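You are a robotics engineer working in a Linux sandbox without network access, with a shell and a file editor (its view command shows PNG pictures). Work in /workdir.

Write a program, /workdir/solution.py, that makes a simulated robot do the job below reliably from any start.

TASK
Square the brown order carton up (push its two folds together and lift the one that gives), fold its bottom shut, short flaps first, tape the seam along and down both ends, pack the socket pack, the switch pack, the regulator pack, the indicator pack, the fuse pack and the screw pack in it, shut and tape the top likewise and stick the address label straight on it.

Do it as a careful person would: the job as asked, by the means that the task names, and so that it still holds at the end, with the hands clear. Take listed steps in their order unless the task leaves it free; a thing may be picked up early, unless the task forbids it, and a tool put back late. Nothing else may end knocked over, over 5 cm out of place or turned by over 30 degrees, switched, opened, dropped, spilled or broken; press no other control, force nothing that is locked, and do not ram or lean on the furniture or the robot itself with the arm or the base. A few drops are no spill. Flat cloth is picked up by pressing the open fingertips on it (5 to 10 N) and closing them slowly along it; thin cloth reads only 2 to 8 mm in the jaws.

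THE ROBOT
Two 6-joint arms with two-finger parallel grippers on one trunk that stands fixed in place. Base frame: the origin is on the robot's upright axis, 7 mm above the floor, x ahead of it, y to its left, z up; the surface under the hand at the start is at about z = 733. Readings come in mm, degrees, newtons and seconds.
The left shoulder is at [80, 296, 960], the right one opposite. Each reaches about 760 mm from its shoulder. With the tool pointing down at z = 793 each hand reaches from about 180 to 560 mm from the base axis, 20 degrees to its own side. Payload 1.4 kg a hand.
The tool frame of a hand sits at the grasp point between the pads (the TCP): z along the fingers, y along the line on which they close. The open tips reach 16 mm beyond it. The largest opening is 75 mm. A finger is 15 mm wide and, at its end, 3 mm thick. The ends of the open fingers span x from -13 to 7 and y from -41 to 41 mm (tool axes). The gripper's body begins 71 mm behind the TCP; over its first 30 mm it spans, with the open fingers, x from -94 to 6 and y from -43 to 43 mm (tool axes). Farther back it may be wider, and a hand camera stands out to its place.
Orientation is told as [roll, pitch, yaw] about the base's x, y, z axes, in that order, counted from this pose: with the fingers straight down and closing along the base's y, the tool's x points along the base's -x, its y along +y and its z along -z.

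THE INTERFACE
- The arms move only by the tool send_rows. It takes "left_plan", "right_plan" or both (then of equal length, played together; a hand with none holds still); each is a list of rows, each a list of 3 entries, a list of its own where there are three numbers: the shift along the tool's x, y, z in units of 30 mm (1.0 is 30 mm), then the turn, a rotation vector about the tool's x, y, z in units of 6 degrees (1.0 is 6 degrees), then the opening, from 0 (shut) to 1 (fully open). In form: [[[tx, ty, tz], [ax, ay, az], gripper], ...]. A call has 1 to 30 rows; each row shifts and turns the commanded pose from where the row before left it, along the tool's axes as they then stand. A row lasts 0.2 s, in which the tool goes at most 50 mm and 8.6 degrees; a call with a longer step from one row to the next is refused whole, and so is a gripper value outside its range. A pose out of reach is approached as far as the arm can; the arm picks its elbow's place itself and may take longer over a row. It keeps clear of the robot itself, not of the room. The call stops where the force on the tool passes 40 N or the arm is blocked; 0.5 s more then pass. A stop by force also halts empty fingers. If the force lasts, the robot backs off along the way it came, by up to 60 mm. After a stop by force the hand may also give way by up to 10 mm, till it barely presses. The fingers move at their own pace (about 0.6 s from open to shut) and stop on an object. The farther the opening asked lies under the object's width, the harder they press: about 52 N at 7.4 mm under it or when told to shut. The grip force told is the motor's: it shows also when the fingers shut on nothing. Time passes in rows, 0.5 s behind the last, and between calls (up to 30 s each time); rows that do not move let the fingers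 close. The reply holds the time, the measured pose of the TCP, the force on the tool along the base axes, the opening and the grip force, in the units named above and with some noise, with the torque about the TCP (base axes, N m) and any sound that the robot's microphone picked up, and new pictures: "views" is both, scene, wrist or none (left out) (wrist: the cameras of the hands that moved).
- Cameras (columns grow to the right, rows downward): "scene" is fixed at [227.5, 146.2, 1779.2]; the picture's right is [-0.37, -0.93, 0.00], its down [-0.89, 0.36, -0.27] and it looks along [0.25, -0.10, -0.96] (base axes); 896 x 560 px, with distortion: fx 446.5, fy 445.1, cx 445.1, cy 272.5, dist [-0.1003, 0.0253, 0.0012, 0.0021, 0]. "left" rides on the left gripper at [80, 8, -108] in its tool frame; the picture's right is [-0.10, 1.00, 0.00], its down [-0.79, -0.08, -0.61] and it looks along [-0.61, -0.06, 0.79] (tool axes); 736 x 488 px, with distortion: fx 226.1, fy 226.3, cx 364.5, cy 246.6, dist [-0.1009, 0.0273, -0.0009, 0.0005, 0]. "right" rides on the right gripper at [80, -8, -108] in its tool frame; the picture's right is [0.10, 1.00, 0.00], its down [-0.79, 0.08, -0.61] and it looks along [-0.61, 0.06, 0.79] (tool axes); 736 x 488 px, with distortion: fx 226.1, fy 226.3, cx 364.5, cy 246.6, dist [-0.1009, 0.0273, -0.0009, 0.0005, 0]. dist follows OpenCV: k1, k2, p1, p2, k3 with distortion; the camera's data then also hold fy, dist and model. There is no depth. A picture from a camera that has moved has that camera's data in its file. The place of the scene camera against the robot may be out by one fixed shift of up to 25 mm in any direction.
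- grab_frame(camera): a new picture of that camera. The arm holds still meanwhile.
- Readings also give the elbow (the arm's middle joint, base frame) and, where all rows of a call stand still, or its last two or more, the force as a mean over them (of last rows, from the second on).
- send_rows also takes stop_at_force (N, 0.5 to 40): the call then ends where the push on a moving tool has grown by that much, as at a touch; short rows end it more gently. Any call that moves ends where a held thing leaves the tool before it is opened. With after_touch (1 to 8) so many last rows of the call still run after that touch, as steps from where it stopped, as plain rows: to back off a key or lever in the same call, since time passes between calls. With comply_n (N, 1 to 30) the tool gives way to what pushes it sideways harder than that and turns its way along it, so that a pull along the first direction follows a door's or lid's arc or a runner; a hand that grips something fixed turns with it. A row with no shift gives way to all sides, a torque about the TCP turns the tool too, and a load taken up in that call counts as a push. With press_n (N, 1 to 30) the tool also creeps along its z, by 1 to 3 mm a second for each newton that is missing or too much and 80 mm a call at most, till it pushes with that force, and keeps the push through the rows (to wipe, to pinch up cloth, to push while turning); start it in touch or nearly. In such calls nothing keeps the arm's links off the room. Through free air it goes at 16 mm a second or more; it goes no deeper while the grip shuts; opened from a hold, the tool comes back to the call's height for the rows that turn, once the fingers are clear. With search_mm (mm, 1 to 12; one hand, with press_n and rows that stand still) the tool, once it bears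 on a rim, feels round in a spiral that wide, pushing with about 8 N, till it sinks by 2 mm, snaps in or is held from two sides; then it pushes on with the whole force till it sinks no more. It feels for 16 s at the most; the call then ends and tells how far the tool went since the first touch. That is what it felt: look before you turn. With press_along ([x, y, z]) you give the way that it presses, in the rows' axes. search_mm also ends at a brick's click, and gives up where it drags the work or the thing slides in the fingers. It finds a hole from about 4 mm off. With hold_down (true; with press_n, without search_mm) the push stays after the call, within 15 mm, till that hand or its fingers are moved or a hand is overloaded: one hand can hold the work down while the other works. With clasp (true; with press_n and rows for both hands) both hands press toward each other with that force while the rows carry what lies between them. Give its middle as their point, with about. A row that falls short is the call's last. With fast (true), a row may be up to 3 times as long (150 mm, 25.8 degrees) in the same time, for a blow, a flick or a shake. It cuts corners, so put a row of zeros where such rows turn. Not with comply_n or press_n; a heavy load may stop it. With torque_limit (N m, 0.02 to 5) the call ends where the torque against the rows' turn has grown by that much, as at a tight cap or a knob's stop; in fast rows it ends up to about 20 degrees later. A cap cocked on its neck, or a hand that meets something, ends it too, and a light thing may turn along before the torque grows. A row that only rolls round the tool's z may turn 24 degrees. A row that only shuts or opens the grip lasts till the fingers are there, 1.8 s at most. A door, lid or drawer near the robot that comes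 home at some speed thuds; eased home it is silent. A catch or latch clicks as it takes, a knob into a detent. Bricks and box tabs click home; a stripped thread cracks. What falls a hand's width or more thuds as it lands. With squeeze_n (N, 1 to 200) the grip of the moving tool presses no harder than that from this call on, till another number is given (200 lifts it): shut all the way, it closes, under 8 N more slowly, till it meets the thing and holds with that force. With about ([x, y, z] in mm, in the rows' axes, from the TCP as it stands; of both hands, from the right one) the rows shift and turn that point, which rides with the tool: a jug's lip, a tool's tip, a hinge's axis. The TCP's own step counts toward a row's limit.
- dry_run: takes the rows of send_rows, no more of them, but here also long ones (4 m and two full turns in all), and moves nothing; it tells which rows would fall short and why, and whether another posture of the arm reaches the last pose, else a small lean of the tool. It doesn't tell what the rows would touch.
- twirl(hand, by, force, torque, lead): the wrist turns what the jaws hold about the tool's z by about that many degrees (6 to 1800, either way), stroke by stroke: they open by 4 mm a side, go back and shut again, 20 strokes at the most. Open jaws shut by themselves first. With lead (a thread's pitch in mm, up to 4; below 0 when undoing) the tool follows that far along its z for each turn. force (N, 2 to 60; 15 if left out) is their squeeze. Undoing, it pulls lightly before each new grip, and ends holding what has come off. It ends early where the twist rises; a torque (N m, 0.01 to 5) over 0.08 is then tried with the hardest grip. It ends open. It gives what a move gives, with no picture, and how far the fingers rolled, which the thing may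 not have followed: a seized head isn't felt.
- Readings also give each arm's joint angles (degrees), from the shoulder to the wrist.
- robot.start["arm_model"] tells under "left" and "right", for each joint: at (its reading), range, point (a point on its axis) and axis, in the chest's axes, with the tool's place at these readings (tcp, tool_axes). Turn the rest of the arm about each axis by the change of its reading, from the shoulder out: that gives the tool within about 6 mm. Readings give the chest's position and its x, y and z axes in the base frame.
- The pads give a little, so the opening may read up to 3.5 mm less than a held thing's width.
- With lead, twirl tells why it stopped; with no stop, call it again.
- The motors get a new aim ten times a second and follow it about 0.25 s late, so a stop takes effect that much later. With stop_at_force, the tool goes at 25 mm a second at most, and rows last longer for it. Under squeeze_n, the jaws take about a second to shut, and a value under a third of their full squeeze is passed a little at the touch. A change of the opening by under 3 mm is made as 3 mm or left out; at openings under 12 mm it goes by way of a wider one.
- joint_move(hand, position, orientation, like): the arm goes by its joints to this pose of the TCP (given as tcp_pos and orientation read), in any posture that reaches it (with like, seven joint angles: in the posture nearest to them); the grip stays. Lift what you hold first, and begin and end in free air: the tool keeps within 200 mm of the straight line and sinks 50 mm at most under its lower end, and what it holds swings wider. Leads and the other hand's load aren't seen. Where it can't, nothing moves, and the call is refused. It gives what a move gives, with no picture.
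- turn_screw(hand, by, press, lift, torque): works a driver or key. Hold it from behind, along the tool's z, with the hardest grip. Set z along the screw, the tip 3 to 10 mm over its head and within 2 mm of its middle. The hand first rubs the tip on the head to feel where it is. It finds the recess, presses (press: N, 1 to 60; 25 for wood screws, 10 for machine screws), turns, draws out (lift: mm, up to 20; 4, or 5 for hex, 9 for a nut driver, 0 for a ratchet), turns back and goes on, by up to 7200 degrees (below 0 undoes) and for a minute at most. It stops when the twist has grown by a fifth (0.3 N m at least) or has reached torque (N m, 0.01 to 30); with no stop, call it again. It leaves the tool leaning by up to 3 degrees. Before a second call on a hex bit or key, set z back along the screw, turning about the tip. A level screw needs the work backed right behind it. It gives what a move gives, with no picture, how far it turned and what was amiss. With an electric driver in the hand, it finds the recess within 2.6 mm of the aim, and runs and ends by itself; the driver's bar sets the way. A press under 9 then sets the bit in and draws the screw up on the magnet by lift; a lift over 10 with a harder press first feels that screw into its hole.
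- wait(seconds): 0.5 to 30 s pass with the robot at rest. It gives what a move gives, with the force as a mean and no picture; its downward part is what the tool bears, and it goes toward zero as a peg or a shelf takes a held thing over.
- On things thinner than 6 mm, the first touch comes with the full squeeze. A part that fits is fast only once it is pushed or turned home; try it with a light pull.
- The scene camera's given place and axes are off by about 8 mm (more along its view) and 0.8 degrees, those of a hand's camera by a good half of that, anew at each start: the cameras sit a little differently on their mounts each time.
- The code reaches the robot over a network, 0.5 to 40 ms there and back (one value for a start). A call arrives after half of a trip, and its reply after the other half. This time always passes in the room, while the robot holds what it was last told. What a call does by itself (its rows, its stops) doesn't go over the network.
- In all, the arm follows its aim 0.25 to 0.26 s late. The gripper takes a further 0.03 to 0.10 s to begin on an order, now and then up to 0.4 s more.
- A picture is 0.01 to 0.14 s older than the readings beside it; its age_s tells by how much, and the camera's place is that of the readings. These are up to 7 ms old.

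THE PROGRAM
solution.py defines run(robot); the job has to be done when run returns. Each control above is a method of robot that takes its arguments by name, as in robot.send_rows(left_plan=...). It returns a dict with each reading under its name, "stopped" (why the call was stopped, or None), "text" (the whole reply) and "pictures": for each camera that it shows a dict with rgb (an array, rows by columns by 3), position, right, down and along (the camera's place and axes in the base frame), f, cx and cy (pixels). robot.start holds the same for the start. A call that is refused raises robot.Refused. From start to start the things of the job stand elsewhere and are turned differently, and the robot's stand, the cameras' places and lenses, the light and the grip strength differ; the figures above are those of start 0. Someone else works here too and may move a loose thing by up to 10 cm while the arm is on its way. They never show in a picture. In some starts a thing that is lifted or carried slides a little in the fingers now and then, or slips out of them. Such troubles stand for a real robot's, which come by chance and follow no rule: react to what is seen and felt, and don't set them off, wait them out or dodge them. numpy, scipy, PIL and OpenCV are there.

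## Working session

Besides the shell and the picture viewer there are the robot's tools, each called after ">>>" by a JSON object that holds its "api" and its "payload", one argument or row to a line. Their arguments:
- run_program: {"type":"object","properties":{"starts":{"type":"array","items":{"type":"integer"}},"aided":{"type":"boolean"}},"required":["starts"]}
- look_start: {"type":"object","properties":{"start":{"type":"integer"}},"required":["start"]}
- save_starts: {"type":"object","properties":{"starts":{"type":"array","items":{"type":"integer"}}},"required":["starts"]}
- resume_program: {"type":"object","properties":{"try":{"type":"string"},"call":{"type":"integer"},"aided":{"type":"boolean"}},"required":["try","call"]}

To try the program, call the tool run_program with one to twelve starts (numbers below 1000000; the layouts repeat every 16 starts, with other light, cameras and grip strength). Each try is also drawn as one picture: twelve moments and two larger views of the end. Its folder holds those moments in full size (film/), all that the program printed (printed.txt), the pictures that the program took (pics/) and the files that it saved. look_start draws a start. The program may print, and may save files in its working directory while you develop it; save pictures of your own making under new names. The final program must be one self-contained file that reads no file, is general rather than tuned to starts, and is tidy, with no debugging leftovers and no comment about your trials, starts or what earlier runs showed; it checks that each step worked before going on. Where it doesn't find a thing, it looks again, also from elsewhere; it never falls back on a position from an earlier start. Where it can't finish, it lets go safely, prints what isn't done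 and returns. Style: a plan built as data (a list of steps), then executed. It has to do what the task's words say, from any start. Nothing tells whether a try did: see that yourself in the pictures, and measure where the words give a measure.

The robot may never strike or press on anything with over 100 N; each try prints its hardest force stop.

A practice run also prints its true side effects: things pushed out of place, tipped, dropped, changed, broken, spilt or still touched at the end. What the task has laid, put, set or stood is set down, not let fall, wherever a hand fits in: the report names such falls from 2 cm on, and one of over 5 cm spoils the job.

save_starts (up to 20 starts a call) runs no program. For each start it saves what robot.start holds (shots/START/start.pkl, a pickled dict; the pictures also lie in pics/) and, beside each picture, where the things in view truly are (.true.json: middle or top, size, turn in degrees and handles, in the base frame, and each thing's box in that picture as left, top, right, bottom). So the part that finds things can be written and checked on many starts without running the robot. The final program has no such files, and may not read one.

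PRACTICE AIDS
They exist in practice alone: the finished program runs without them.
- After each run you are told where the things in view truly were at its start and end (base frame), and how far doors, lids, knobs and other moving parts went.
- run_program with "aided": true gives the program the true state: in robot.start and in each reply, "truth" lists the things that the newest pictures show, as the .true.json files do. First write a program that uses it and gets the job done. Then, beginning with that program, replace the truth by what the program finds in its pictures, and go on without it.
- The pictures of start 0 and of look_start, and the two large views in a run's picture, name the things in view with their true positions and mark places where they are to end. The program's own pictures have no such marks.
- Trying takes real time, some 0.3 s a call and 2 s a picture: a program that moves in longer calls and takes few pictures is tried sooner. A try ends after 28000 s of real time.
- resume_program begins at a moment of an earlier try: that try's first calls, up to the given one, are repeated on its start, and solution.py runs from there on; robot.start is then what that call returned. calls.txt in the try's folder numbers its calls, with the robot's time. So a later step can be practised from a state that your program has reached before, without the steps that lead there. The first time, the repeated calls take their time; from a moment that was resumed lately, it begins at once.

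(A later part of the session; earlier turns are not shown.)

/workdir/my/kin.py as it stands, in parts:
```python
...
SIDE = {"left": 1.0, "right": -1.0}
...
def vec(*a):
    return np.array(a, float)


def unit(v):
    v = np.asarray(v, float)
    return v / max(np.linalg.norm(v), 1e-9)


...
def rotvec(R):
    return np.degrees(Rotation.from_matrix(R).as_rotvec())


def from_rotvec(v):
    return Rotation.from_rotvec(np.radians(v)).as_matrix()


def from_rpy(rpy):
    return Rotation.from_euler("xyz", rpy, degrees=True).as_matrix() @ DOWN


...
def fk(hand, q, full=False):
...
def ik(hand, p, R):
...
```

>>> {"api": "run_program", "payload": {
  "starts": [4],
  "aided": true
}}

```text
start 4: the program ran to its end; ended at 27 s after 29 calls; force stops 0; side effects: do label feed is still touched; do label is still touched; picture: runs/003_start4/film.png
truly, at the start (base frame, mm): socket pack middle [414.0, 599.0, 770.0], turned -114.0 degrees; brown order carton inside top [517.0, 253.0, 827.0], turned -163.0 degrees; switch pack middle [410.0, 461.0, 770.0], turned -144.0 degrees; regulator pack middle [407.0, 361.0, 769.0], turned -30.0 degrees; indicator pack middle [584.0, 443.0, 762.0], turned -123.0 degrees; fuse pack middle [288.0, 394.0, 764.0], turned 74.0 degrees; screw pack middle [615.0, 565.0, 763.0], turned 155.0 degrees; address label middle [543.0, -354.0, 823.0], turned -100.0 degrees; brown order carton right top flap middle [378.0, 71.0, 753.0], turned to -0.0 degrees (shut 90.0, open 0.0); brown order carton back top flap middle [413.0, 77.0, 759.0], turned to 0.0 degrees (shut 90.0, open 0.0); brown order carton right wall middle [353.0, 155.0, 753.0], turned to 2.0 degrees (shut 90.0, open 0.0); brown order carton back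 wall middle [386.0, 165.0, 759.0], turned to 178.0 degrees (shut 90.0, open 0.0); brown order carton back bottom flap middle [360.0, 253.0, 759.0], turned to 0.0 degrees (shut 90.0, open 0.0); brown order carton right bottom flap middle [328.0, 239.0, 753.0], turned to -0.0 degrees (shut 90.0, open 0.0); brown order carton front bottom flap middle [504.0, 295.0, 750.0], turned to 0.0 degrees (shut 90.0, open 0.0); red tape gun middle [517.0, -149.0, 777.0], turned 3.0 degrees
truly, at the end (base frame, mm): socket pack middle [414.0, 599.0, 770.0], turned -114.0 degrees; brown order carton inside top [517.0, 253.0, 827.0], turned -163.0 degrees; switch pack middle [410.0, 461.0, 770.0], turned -144.0 degrees; regulator pack middle [407.0, 361.0, 769.0], turned -30.0 degrees; indicator pack middle [584.0, 443.0, 762.0], turned -123.0 degrees; fuse pack middle [288.0, 394.0, 764.0], turned 74.0 degrees; screw pack middle [615.0, 565.0, 763.0], turned 155.0 degrees; address label middle [583.0, -353.0, 858.0], turned -103.0 degrees; label feeder middle [583.0, -353.0, 801.0], turned -103.0 degrees; red tape gun middle [517.0, -126.0, 777.0], turned -6.0 degrees; brown order carton back bottom flap middle [360.0, 253.0, 759.0], turned to 0.0 degrees (shut 90.0, open 0.0); brown order carton back wall middle [386.0, 165.0, 759.0], turned to 178.0 degrees (shut 90.0, open 0.0); brown order carton front bottom flap middle [504.0, 295.0, 750.0], turned to 0.0 degrees (shut 90.0, open 0.0); brown order carton left bottom flap middle [539.0, 302.0, 756.0], turned to 0.0 degrees (shut 90.0, open 0.0); brown order carton back top flap middle [413.0, 77.0, 759.0], turned to 0.0 degrees (shut 90.0, open 0.0); brown order carton left wall middle [564.0, 218.0, 756.0], turned to 2.0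 degrees (shut 90.0, open 0.0)
truly, parts that move: brown order carton right top flap turns from 90 (shut) to 0 (open) degrees: -0 at the start, -0 to -0 on the way, -0 at the end; brown order carton back top flap turns from 90 (shut) to 0 (open) degrees: 0 at the start, 0 to 0 on the way, 0 at the end; brown order carton right wall turns from 90 (shut) to 0 (open) degrees: 2 at the start, 2 to 2 on the way, 2 at the end; brown order carton back wall turns from 90 (shut) to 0 (open) degrees: 178 at the start, 178 to 178 on the way, 178 at the end; brown order carton back bottom flap turns from 90 (shut) to 0 (open) degrees: 0 at the start, 0 to 0 on the way, 0 at the end; brown order carton right bottom flap turns from 90 (shut) to 0 (open) degrees: -0 at the start, -0 to -0 on the way, -0 at the end; brown order carton front bottom flap turns from 90 (shut) to 0 (open) degrees: 0 at the start, 0 to 0 on the way, 0 at the end; brown order carton front top flap turns from 90 (shut) to 0 (open) degrees: 0 at the start, 0 to 0 on the way, 0 at the end
{'name': 'switch pack', 'centre': [410.0, 461.0, 770.0], 'size': [50.0, 62.0, 44.0], 'yaw': -144.0, 'tilt': 0, 'foot_top_z': [748.0, 792.0]}, {'name': 'regulator pack', 'centre': [407.0, 361.0, 769.0], 'size': [50.0, 60.0, 42.0], 'yaw': -30.0, 'tilt': 0, 'foot_top_z': [748.0, 790.0]}, {'name': 'indicator pack', 'centre': [584.0, 443.0, 762.0], 'size': [48.0, 60.0, 28.0], 'yaw': -123.0, 'tilt': 0, 'foot_top_z': [748.0, 776.0]}, {'name': 'fuse pack', 'centre': [288.0, 394.0, 764.0], 'size': [48.0, 60.0, 32.0], 'yaw': 74.0, 'tilt': 0, 'foot_top_z': [748.0, 780.0]}, {'name': 'screw pack', 'centre': [615.0, 565.0, 763.0], 'size': [40.0, 55.0, 30.0], 'yaw': 155.0, 'tilt': 0, 'foot_top_z': [748.0, 778.0]}, {'name': 'address label',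 'centre': [583.0, -353.0, 858.0], 'size': [76.0, 114.0, 0.0], 'yaw': -103.0, 'tilt': 17, 'foot_top_z': [828.0, 888.0]}, {'name': 'label feeder', 'centre': [583.0, -353.0, 801.0], 'size': [120.0, 118.0, 75.0], 'yaw': -103.0, 'tilt': 17, 'foot_top_z': [748.0, 854.0]}, {'name': 'red tape gun', 'centre': [517.0, -126.0, 777.0], 'size': [307.0, 125.0, 58.0], 'yaw': -6.0, 'tilt': 0, 'foot_top_z': [748.0, 806.0], 'handles': [[423.0, -134.0, 777.0]]}, {'name': 'brown order carton back bottom flap', 'centre': [360.0, 253.0, 759.0], 'handles': [[318.0, 271.0, 759.0]], 'moves': 'turns', 'axis': [-0.96, -0.29, 0.0], 'pivot': [371.0, 216.0, 759.0], 'now': 0.0, 'shut_open': [90.0, 0.0]}, {'name': 'brown order carton back wall', 'centre': [386.0, 165.0, 759.0], 'moves': 'turns', 'axis': [-0.29, 0.96, 0.0], 'pivot': [281.0, 134.0, 757.0], 'now': 178.0, 'shut_open': [90.0, 0.0]}, {'name': 'brown order carton front bottom flap', 'centre': [504.0, 295.0, 750.0], 'handles': [[530.0, 334.0, 750.0]], 'moves': 'turns', 'axis': [0.96, 0.29, 0.0], 'pivot': [515.0, 259.0, 750.0], 'now': 0.0, 'shut_open': [90.0, 0.0]}, {'name': 'brown order carton left bottom flap', 'centre': [539.0, 302.0, 756.0], 'handles': [[507.0, 323.0, 757.0]], 'moves': 'turns', 'axis': [-0.96, -0.29, 0.03], 'pivot': [550.0, 265.0, 756.0], 'now': 0.0, 'shut_open': [90.0, 0.0]}, {'name': 'brown order carton back top flap', 'centre': [413.0, 77.0, 759.0], 'handles': [[421.0, 49.0, 759.0]], 'moves': 'turns', 'axis': [0.96, 0.29, 0.0], 'pivot': [402.0, 114.0, 759.0], 'now': 0.0, 'shut_open': [90.0, 0.0]}, {'name': 'brown order carton left wall', 'centre': [564.0, 218.0, 756.0], 'moves': 'turns', 'axis': [-0.29, 0.96, 0.0], 'pivot': [492.0, 196.0, 757.0], 'now': 2.0, 'shut_open': [90.0, 0.0]}]
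```

```bash
cd /workdir && ls -R runs/003_start4; cut -c1-330 runs/003_start4/printed.txt; cat runs/003_start4/calls.txt | cut -c1-200| tail -12
```

```text
runs/003_start4:
calls.txt
film
film.png
pics
printed.txt
solution.py

runs/003_start4/film:
00_0s.png
01_5s.png
02_5s.png
03_11s.png
04_11s.png
05_16s.png
06_16s.png
07_22s.png
08_22s.png
09_27s.png
10_27s.png
11_27s.png

runs/003_start4/pics:
000_left.json
000_left.png
000_right.json
000_right.png
000_scene.json
000_scene.png
027_right.json
027_right.png
029_right.json
029_right.png
031_right.json
031_right.png
034_right.json
034_right.png
['stopped', 'text', 'time', 'left_tcp_pos', 'left_orientation', 'left_contact_force', 'left_ft_torque', 'left_grip_width', 'left_finger_force', 'left_joint angles', 'left_elbow', 'right_tcp_pos', 'right_orientation', 'right_contact_force', 'right_ft_torque', 'right_grip_width', 'right_finger_force', 'right_joint angles', 'right_
start 0.0 [270.5  23.8 963.7] [0.5, 0.4, 0.2] F [0.2, -0.3, 0.4] q [51.6, 32.0, 0.0, 67.2, 80.6, 89.4, 51.4] None 
zero 1.0 [270.6  23.9 963.7] [0.5, 0.4, 0.2] F [-0.4, 0.6, 0.7] q [51.6, 32.0, 0.0, 67.2, 80.6, 89.4, 51.4] None 
zero 1.9 [270.6  23.9 963.7] [0.5, 0.4, 0.2] F [0.1, -0.7, -1.1] q [51.6, 32.0, 0.0, 67.2, 80.6, 89.4, 51.4] None 
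zero 2.8 [270.6  23.9 963.7] [0.5, 0.4, 0.2] F [-0.1, 0.6, -0.6] q [51.6, 32.0, 0.0, 67.2, 80.6, 89.4, 51.4] None 
zero 3.7 [270.6  23.9 963.7] [0.5, 0.4, 0.2] F [0.9, 0.6, -0.3] q [51.6, 32.0, 0.0, 67.2, 80.6, 89.4, 51.4] None 
time: 3.7
left_tcp_pos: [278.2, 379.1, 1007.5]
left_orientation: [0.9, -0.7, -0.7]
left_contact_force: [0.4, -0.4, 0.5]
left_mean force: [0.16, -0.25, -0.03]
left_ft_torque: [-0.01, -0.04, 0.0]
left_grip_width: 75.1
left_finger_force: 0.2
left_joint angles: [-16.2, -0.3, 0.0, 98.5, 80.8, 90.7, -17.0]
left_elbow: [78.1, 305.1, 1224.0]
right_tcp_pos: [270.6, 23.9, 963.7]
right_orientation: [0.5, 0.4, 0.2]
right_contact_force: [0.9, 0.6, -0.3]
right_mean force: [-0.08, 0.24, -0.05]
right_ft_torque: [-0.01, -0.02, -0.03]
right_grip_width: 75.1
right_finger_force: 0.1
right_joint angles: [51.6, 32.0, 0.0, 67.2, 80.6, 89.4, 51.4]
right_elbow: [158.9, -175.1, 1184.0]
right joints allow a turn about the tool's z of: [60.0, -180.0]
chest position: [-0.0, -0.2, 960.1]
chest axes: [[1.0, 0.0, 0.0], [0.0, 1.0, 0.0], [0.0, 0.0, 1.0]]
go 5.2 [ 270.2 -124.7  962.2] [0.0, 0.8, 0.1] F [1.9, 2.6, 0.2] q [34.3, 8.7, 0.0, 99.5, 72.5, 89.5, 34.2] None 
back 6.7 [270.6  21.8 965.6] [0.8, 0.1, 0.3] F [-1.8, -3.9, -1.9] q [51.4, 31.2, 0.0, 68.0, 80.2, 89.4, 51.1] None 
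go 8.2 [ 271.4 -124.6  961.8] [0.1, 0.8, 0.1] F [0.9, 1.2, 0.9] q [34.3, 8.9, 0.0, 99.3, 72.4, 89.5, 34.1] None 
back 9.8 [270.9  21.5 965.8] [0.8, 0.2, 0.3] F [-1.8, -3.0, -2.7] q [51.4, 31.2, 0.0, 68.0, 80.3, 89.4, 51.1] None 
go 11.3 [ 270.9 -124.7  961.7] [0.1, 0.7, 0.1] F [1.3, 1.2, 0.8] q [34.3, 8.8, 0.0, 99.4, 72.4, 89.5, 34.1] None 
back 12.8 [269.8  20.  964.7] [0.8, 0.2, 0.3] F [-2.2, -3.6, -1.0] q [51.3, 30.7, 0.0, 69.0, 79.8, 89.4, 51.1] None 
tiny 13.5 [269.9  20.3 964.7] [0.9, 0.1, 0.3] F [-1.8, -1.2, -0.5] q [51.4, 30.7, 0.0, 69.0, 79.7, 89.4, 51.0] None 
tiny 14.2 [269.9  20.1 965.6] [0.9, 0.1, 0.3] F [-1.7, -3.5, 0.0] q [51.3, 30.7, 0.0, 68.8, 79.9, 89.4, 51.0] None 
tiny 14.9 [270.2  20.1 965.6] [0.9, 0.1, 0.3] F [-1.4, -1.6, 0.1] q [51.3, 30.7, 0.0, 68.8, 79.9, 89.4, 51.0] None 
tiny 15.6 [270.2  20.  965.6] [0.9, 0.1, 0.3] F [-1.0, -0.4, -0.7] q [51.3, 30.7, 0.0, 68.8, 79.9, 89.4, 51.0] None 
tiny 16.3 [270.9  19.6 965.6] [0.9, 0.1, 0.2] F [-0.3, -1.1, -0.1] q [51.2, 30.7, 0.0, 68.8, 79.9, 89.4, 51.0] None 
tiny 17.1 [271.3  19.4 965.7] [0.9, 0.1, 0.2] F [0.6, 0.8, 0.5] q [51.1, 30.7, 0.0, 68.8, 79.9, 89.4, 51.0] None 
tiny 17.8 [271.3  19.  965.4] [0.9, 0.1, 0.1] F [0.7, 1.2, 0.3] q [51.1, 30.7, 0.0, 68.9, 79.9, 89.4, 51.0] None 
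tiny 18.5 [270.9  18.2 964.4] [0.7, 0.3, 0.1] F [0.7, 0.6, 1.1] q [51.1, 30.7, 0.0, 69.2, 79.8, 89.4, 51.0] None 
tiny 19.2 [270.   16.9 962.8] [0.4, 0.5, 0.1] F [0.4, 1.7, 1.0] q [51.1, 30.6, 0.0, 69.6, 79.8, 89.4, 51.0] None 
tiny 19.9 [269.6  16.3 962. ] [0.2, 0.6, 0.1] F [1.3, 1.3, 0.8] q [51.0, 30.6, 0.0, 69.8, 79.8, 89.4, 50.9] None 
{'stopped': None, 'text': 'right hand would fall short: row 1 (row 1: joint 4 at its end (1 is at the shoulder); short by 531.0 mm and 0.0 degrees; no clear posture reaches the last pose from here)', 'right hand would fall short': 'row 1 (row 1: joint 4 at its end (1 is at the shoulder); short by 531.0 mm and 0.0 degrees; no cle
jm 21.6 [ 533.2 -147.1  869.4] [-5.9, 37.2, 135.3] F [1.4, 1.2, 0.2] q [32.8, 40.2, 0.0, 91.0, 32.7, 124.4, -109.5] None (array([1.1, 3.6, 7. ]), array([ 1.2, -0.6, -0. ]))
1.1485271453857422 1.37298583984375
skip [ 630. -149.  967.] (array([ 639.1, -150.8,  832.7]), array([[ 0.5, -0.7,  0.5],
       [-0.6, -0.7, -0.4],
       [ 0.6, -0.1, -0.8]]))
skip [590.  -9. 927.] None
jm 23.6 [ 605.  -179.5  876.4] [8.2, 76.1, -88.7] F [-0.7, 9.4, -0.9] q [-5.5, 77.2, 0.0, 43.2, 53.1, 13.8, 94.7] None (array([-2.3, 28.2, 15.3]), array([ 0.8, -4.9,  3.3]))
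1.820587158203125 1.1052188873291016
jm 24.9 [ 490.3 -200.4  870.3] [4.7, 76.9, -94.3] F [-0.2, -0.3, -1.5] q [-9.8, 54.1, 0.0, 94.0, 35.3, 13.1, 85.5] None (array([3. , 7.3, 9.2]), array([ 1.6, -4.1,  1.1]))
1.6880671977996826 0.9963688850402832
skip [470.  -9. 927.] (array([ 491.4, -101. ,  831.1]), array([[ 0.4, -0.7,  0.6],
       [ 0. , -0.6, -0.8],
       [ 0.9,  0.4, -0.2]]))
skip [ 280. -149.  927.] (array([ 392.2, -151.1,  852.5]), array([[-0.3, -0.4,  0.9],
       [-0.7, -0.6, -0.5],
       [ 0.7, -0.7, -0.1]]))
jm 26.9 [ 492.6 -378.4  847.6] [10.8, 34.1, 115.7] F [-7.0, -2.9, -0.2] q [7.1, 40.6, 0.0, 93.8, 45.8, 125.6, -105.1] None (array([-51.6, -22. , -27.8]), array([-1.7, 12.6, -4.5]))
2.4185845851898193 1.5585601329803467
skip [ 373. -354.  900.] (array([ 492.4, -351.5,  837.9]), array([[-0.4,  0.5,  0.8],
       [ 0.7, -0.4,  0.6],
       [ 0.6,  0.8, -0.2]]))
skip [ 453. -224.  920.] (array([ 518. , -313.2,  842.9]), array([[ 0.4,  0.4,  0.8],
       [ 0.9, -0.5, -0.1],
       [ 0.3,  0.8, -0.5]]))
skip [ 473. -504.  920.] (array([ 522.3, -404. ,  844.5]), array([[ 0.3, -0.6,  0.7],
       [-1. , -0.2,  0.2],
       [ 0. , -0.8, -0.6]]))
taken ['stopped', 'text', 'taken', 'truth', 'pictures']
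[{'name': 'socket pack', 'centre': [414.0, 599.0, 770.0], 'size': [50.0, 62.0, 44.0], 'yaw': -114.0, 'tilt': 0, 'foot_top_z': [748.0, 792.0]}, {'name': 'brown order carton inside', 'top': [517.0, 253.0, 827.0], 'size': [208.0, 138.0], 'yaw': -163.0}, {'name': 'switch pack', 'centre': [410.0, 461.0, 770.0], 'size': [50.0, 62.0, 4
18 18.5 s send_rows
19 19.2 s send_rows
20 19.9 s send_rows
21 19.9 s dry_run
22 21.6 s joint_move
23 21.6 s grab_frame
24 23.6 s joint_move
25 23.6 s grab_frame
26 24.9 s joint_move
27 25.0 s grab_frame
28 26.9 s joint_move
29 26.9 s grab_frame
```

View /workdir/runs/003_start4/film.png

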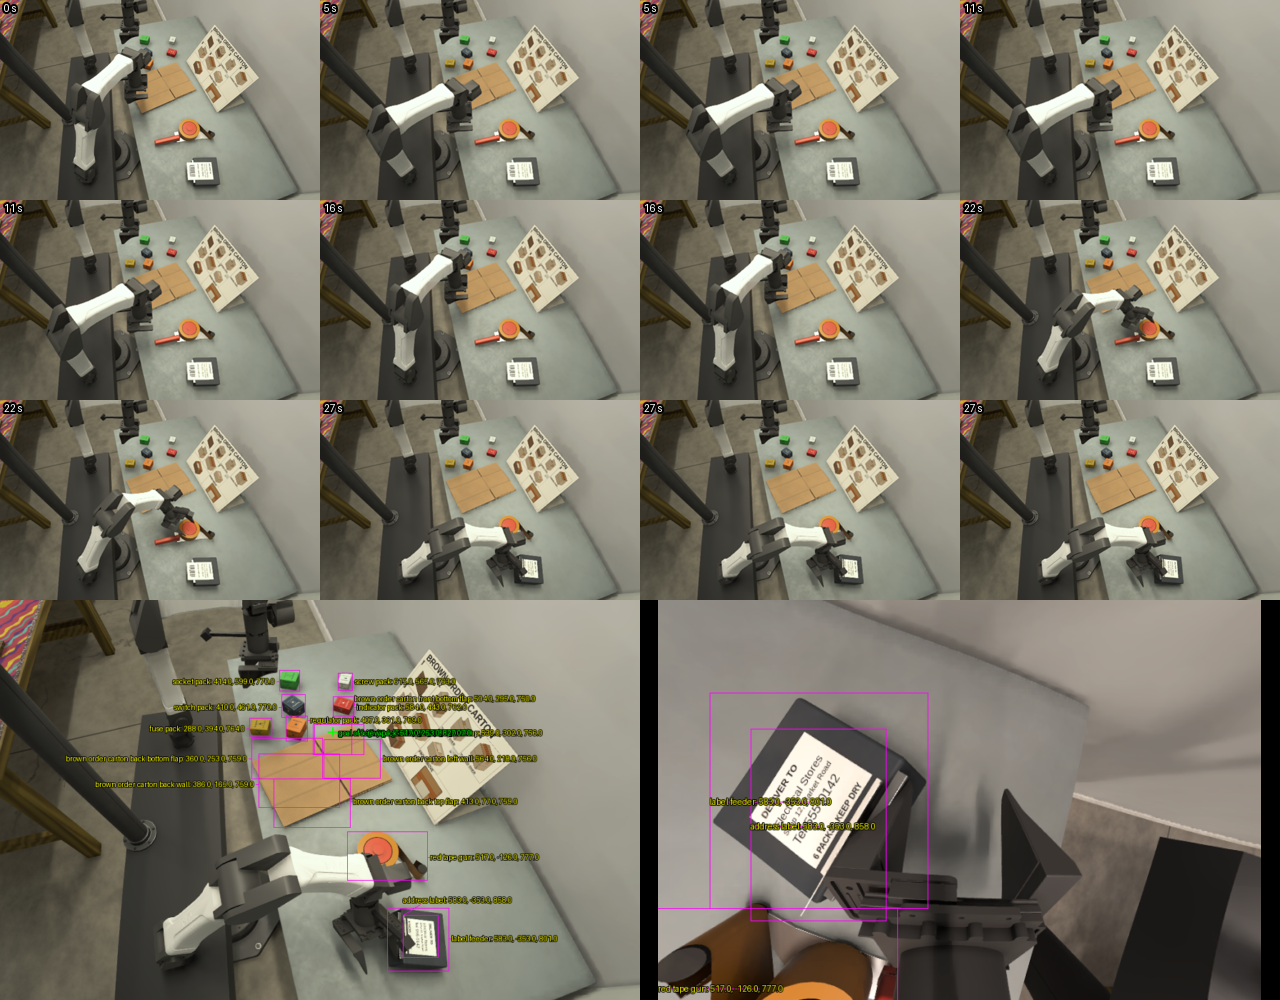

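```bash
cd /workdir && cat > my/mont.py <<'E'
import sys,glob
from PIL import Image, ImageDraw
import os
# usage: mont.py out cols width [crop=l,t,r,b] files...
out,cols,w=sys.argv[1],int(sys.argv[2]),int(sys.argv[3]); fs=sys.argv[4:]
crop=None
if fs[0].startswith('crop='): crop=tuple(int(x) for x in fs[0][5:].split(',')); fs=fs[1:]
ims=[Image.open(f).convert('RGB') for f in fs]
if crop: ims=[i.crop(crop) for i in ims]
h=max(int(w*i.height/i.width) for i in ims)
W=Image.new('RGB',(cols*w,((len(ims)+cols-1)//cols)*h))
for k,(i,f) in enumerate(zip(ims,fs)):
    i=i.resize((w,int(w*i.height/i.width)),Image.LANCZOS); ImageDraw.Draw(i).text((3,3),f.replace('runs/','').replace('pics/',''),fill=(255,255,0))
    W.paste(i,((k%cols)*w,(k//cols)*h))
W.save(out)
E
python3 my/mont.py my/m.png 2 900 runs/003_start4/pics/0{27,29,31,34}_right.png
```

```text
(no output)
```

View /workdir/my/m.png

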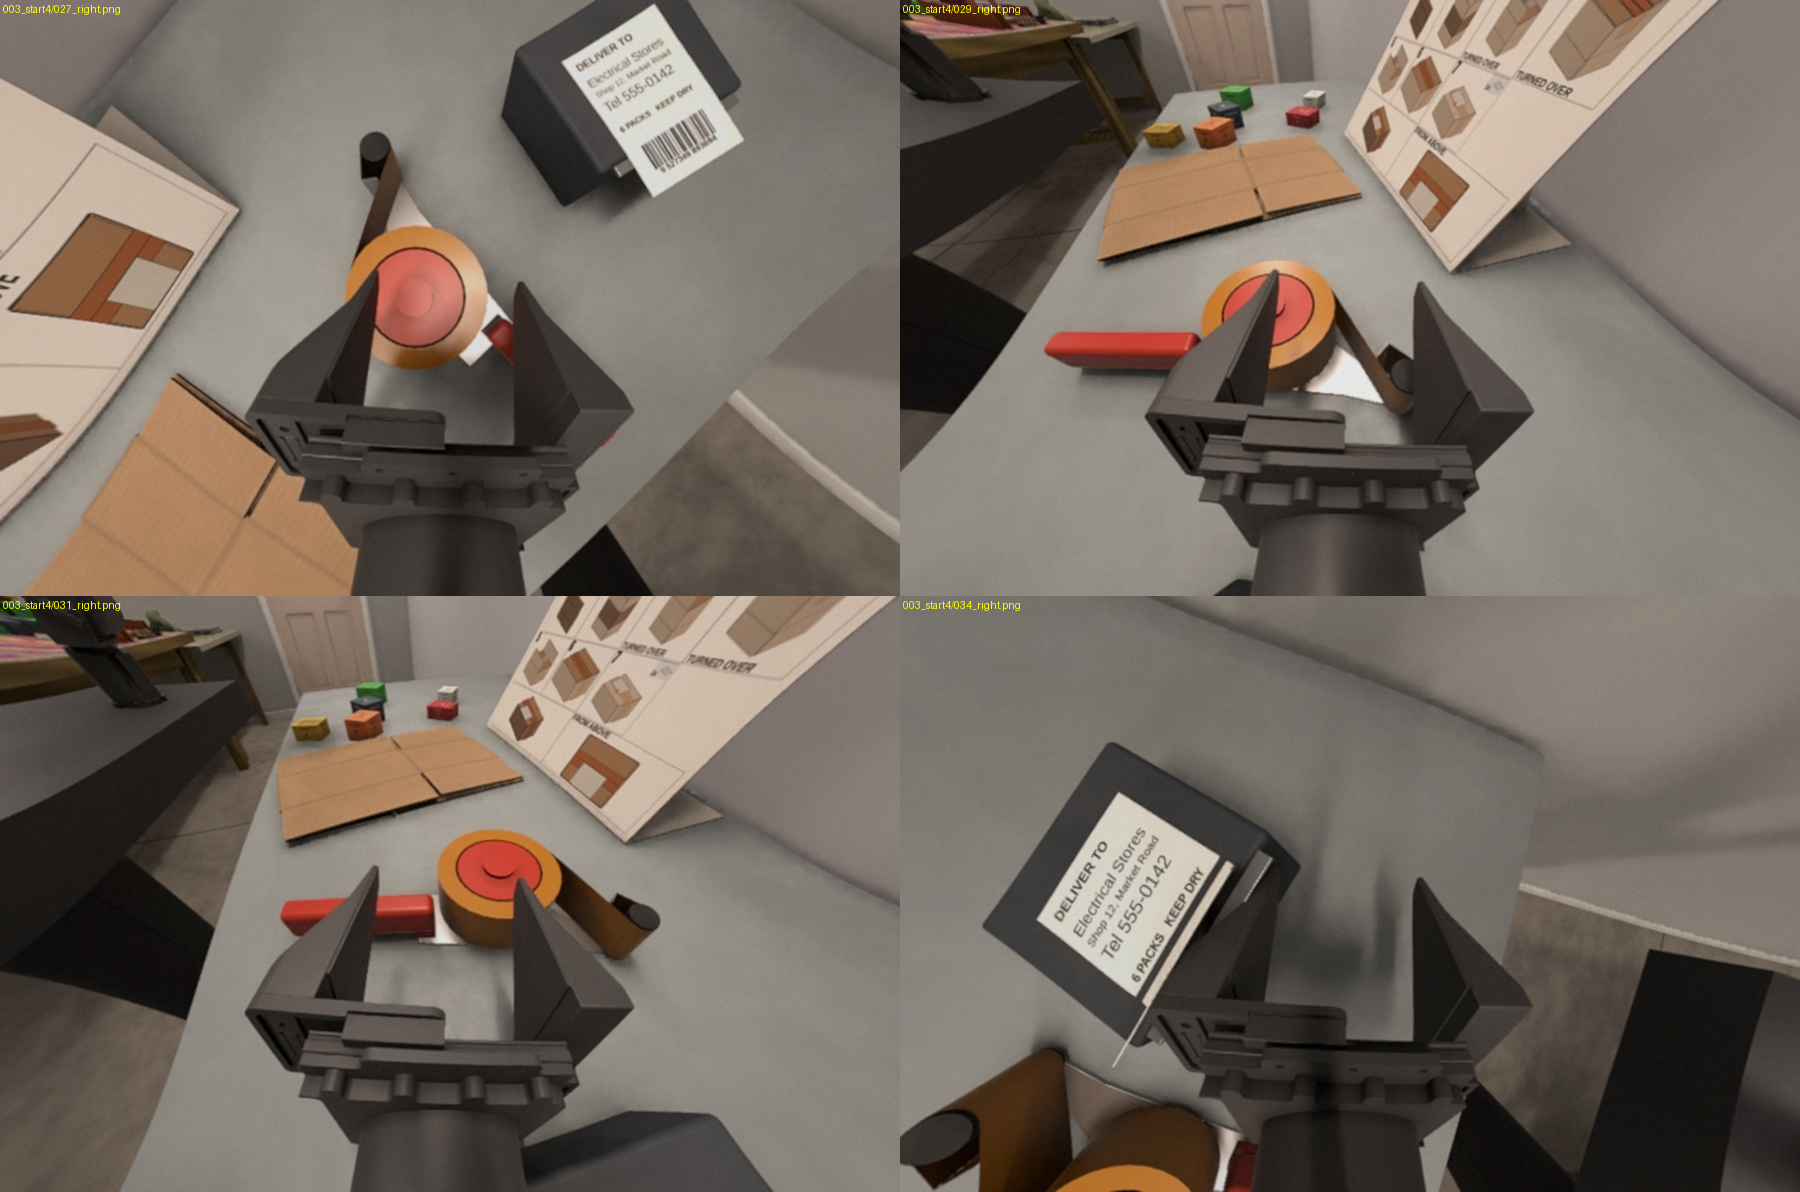

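```bash
cd /workdir && cat > my/bot0.py <<'E'
np.set_printoptions(precision=1,suppress=True,linewidth=200)
import pickle, time, cv2
HANDS=("left","right")
def lerp_pose(a,b,t):
    return a[0]+(b[0]-a[0])*t, from_rotvec(rotvec(b[1]@a[1].T)*t)@a[1]
class Bot:
    def __init__(s,robot):
        s.robot=robot; s.r=robot.start; s.log=[]; s.n=0
        if 'left_tcp_pos' not in s.r: s.r=robot.wait(seconds=0.5); s.n+=1
        s.cmd={h:s.pose(h) for h in HANDS}
        s.grip={h:(1.0 if s.r[h+'_grip_width']>70 else 0.0 if s.r[h+'_finger_force']>3 else s.r[h+'_grip_width']/75) for h in HANDS}
        s.T={}
    def pose(s,h): return np.array(s.r[h+'_tcp_pos'],float),from_rpy(s.r[h+'_orientation'])
    def q(s,h): return np.delete(s.r[h+'_joint angles'],2)
    def force(s,h): return np.array(s.r[h+'_contact_force'])
    def rec(s,r,tag=''):
        s.n+=1
        s.log.append(dict(n=s.n,tag=tag,r={k:v for k,v in r.items() if k!='text'},last={k:v for k,v in s.r.items() if k not in('pictures','text','truth')},cmd=dict(s.cmd),grip=dict(s.grip)))
        for t in r.get('truth') or []: s.T[t['name']]=t
    def play(s,paths,**kw):
        n=max(len(p) for p in paths.values())
        for i0 in range(0,n,30):
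            plans={}
            for h,path in paths.items():
                rows=[]
                for i in range(i0,min(n,i0+30)):
                    w=path[min(i,len(path)-1)]
                    p,R=s.cmd[h]
                    if len(w)>2: s.grip[h]=w[2]
                    rows.append([(R.T@(w[0]-p)/30).tolist(),(rotvec(R.T@w[1])/6).tolist(),float(s.grip[h])])
                    s.cmd[h]=(w[0],w[1])
                    if ik(h,w[0],w[1])[1]<0: print('  !reach',h,w[0],ik(h,w[0],w[1]))
                plans[h+'_plan']=rows
            s.r=s.robot.send_rows(**plans,**kw); s.rec(s.r)
            extra=[l for l in s.r['text'].split('\n') if not l.startswith(('time','left_','right_','chest','truth','pictures')) and 'joints allow' not in l and len(l)<400]
            if extra: print('  >>',s.n,extra)
            if s.r['stopped']:
                print('  STOPPED',s.r['stopped'])
                for h in paths: s.cmd[h]=s.pose(h)
                return False
        return True
    def line(s,a,b,v=40,w=7,n=None):
        n=n or max(1,int(np.ceil(max(np.linalg.norm(b[0]-a[0])/v,np.linalg.norm(rotvec(b[1]@a[1].T))/w))))
        return [lerp_pose(a,b,(i+1)/n) for i in range(n)]
    def jline(s,h,a,b,v=40,w=7):
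        qa,qb=ik(h,*a)[0],ik(h,*b)[0]
        n=1
        while True:
            P=[fk(h,qa+(qb-qa)*i/n) for i in range(n+1)]
            if all(np.linalg.norm(x[0]-y[0])<=v and np.linalg.norm(rotvec(x[1]@y[1].T))<=w for x,y in zip(P,P[1:])): return P[1:]
            n+=1+n//8
    def go(s,v=40,w=7,joint=False,kw={},**t):
        P={}
        for h,b in t.items():
            b=(np.array(b[0],float),)+tuple(b[1:])
            if len(b)>2: s.grip[h]=b[2]
            P[h]=s.jline(h,s.cmd[h],b[:2],v,w) if joint else s.line(s.cmd[h],b[:2],v,w)
        if not joint:
            n=max(len(p) for p in P.values()); P={h:s.line(s.cmd[h],P[h][-1],n=n) for h in P}
        return s.play(P,**kw)
    def jaws(s,n=4,kw={},**g):
        return s.play({h:[s.cmd[h]+(x,)]*n for h,x in g.items()},**kw)
    def pic(s,c,tag=''):
        r=s.robot.grab_frame(camera=c); s.rec(r,tag); return r['pictures'][c]
    def show(s,tag,hs=HANDS):
        for h in ([hs] if isinstance(hs,str) else hs):
            p,R=s.pose(h); c=s.cmd[h]
            print(s.n,tag,h[0],p,'err',p-c[0],rotvec(R@c[1].T),'F',s.force(h),'q',s.q(h),'g',s.r[h+'_grip_width'],s.r[h+'_finger_force'])
    def save(s):
        pickle.dump(s.log,open('log.pkl','wb'))
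HANDPTS=np.array([[0,41,16],[0,-41,16],[-94,50,-71],[-94,-50,-71],[6,90,-80],[6,-90,-80],[100,20,-108],[100,-20,-108],[-44,0,-166],[-130,0,-166]],float)
def run(robot):
    b=Bot(robot)
    try: main(b)
    finally: b.save()
E
cat > my/e2.py <<'E'
def main(b):
    rng=np.random.default_rng(1)
    home={'left':fk('left',[-50,0,90,60,90,0]),'right':fk('right',[-50,0,90,60,90,0])}
    b.go(joint=True,**home)
    b.pic('scene')
    C=np.array(b.T['brown order carton inside']['top'])-[0,0,70]
    for h in HANDS:
        s=SIDE[h]; k=0
        while k<24:
            q=rng.uniform([-30,-20,30,-60,30,-110],[60,70,140,85,150,110])
            p,R=fk(h,q)
            cam=p+R@vec(80,8*s,-108); al=R@unit([-0.4,0,0.9])
            d=C-cam
            if np.linalg.norm(d)>480 or unit(d)@al<0.88: continue
            path=b.jline(h,b.cmd[h],(p,R))
            pts=np.concatenate([x[0]+HANDPTS@x[1].T for x in path])
            if pts[:,2].min()<860 or pts[:,0].max()>680 or (pts[:,0]<170)[pts[:,2]<930].any() or (pts[:,1]*s).min()<-250: continue
            b.play({h:path}); b.show('p',h); b.pic(h,h); k+=1
        b.go(joint=True,**{h:home[h]})
E
cat my/kin.py my/bot0.py my/e2.py > solution.py
```

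```text
(no output)
```

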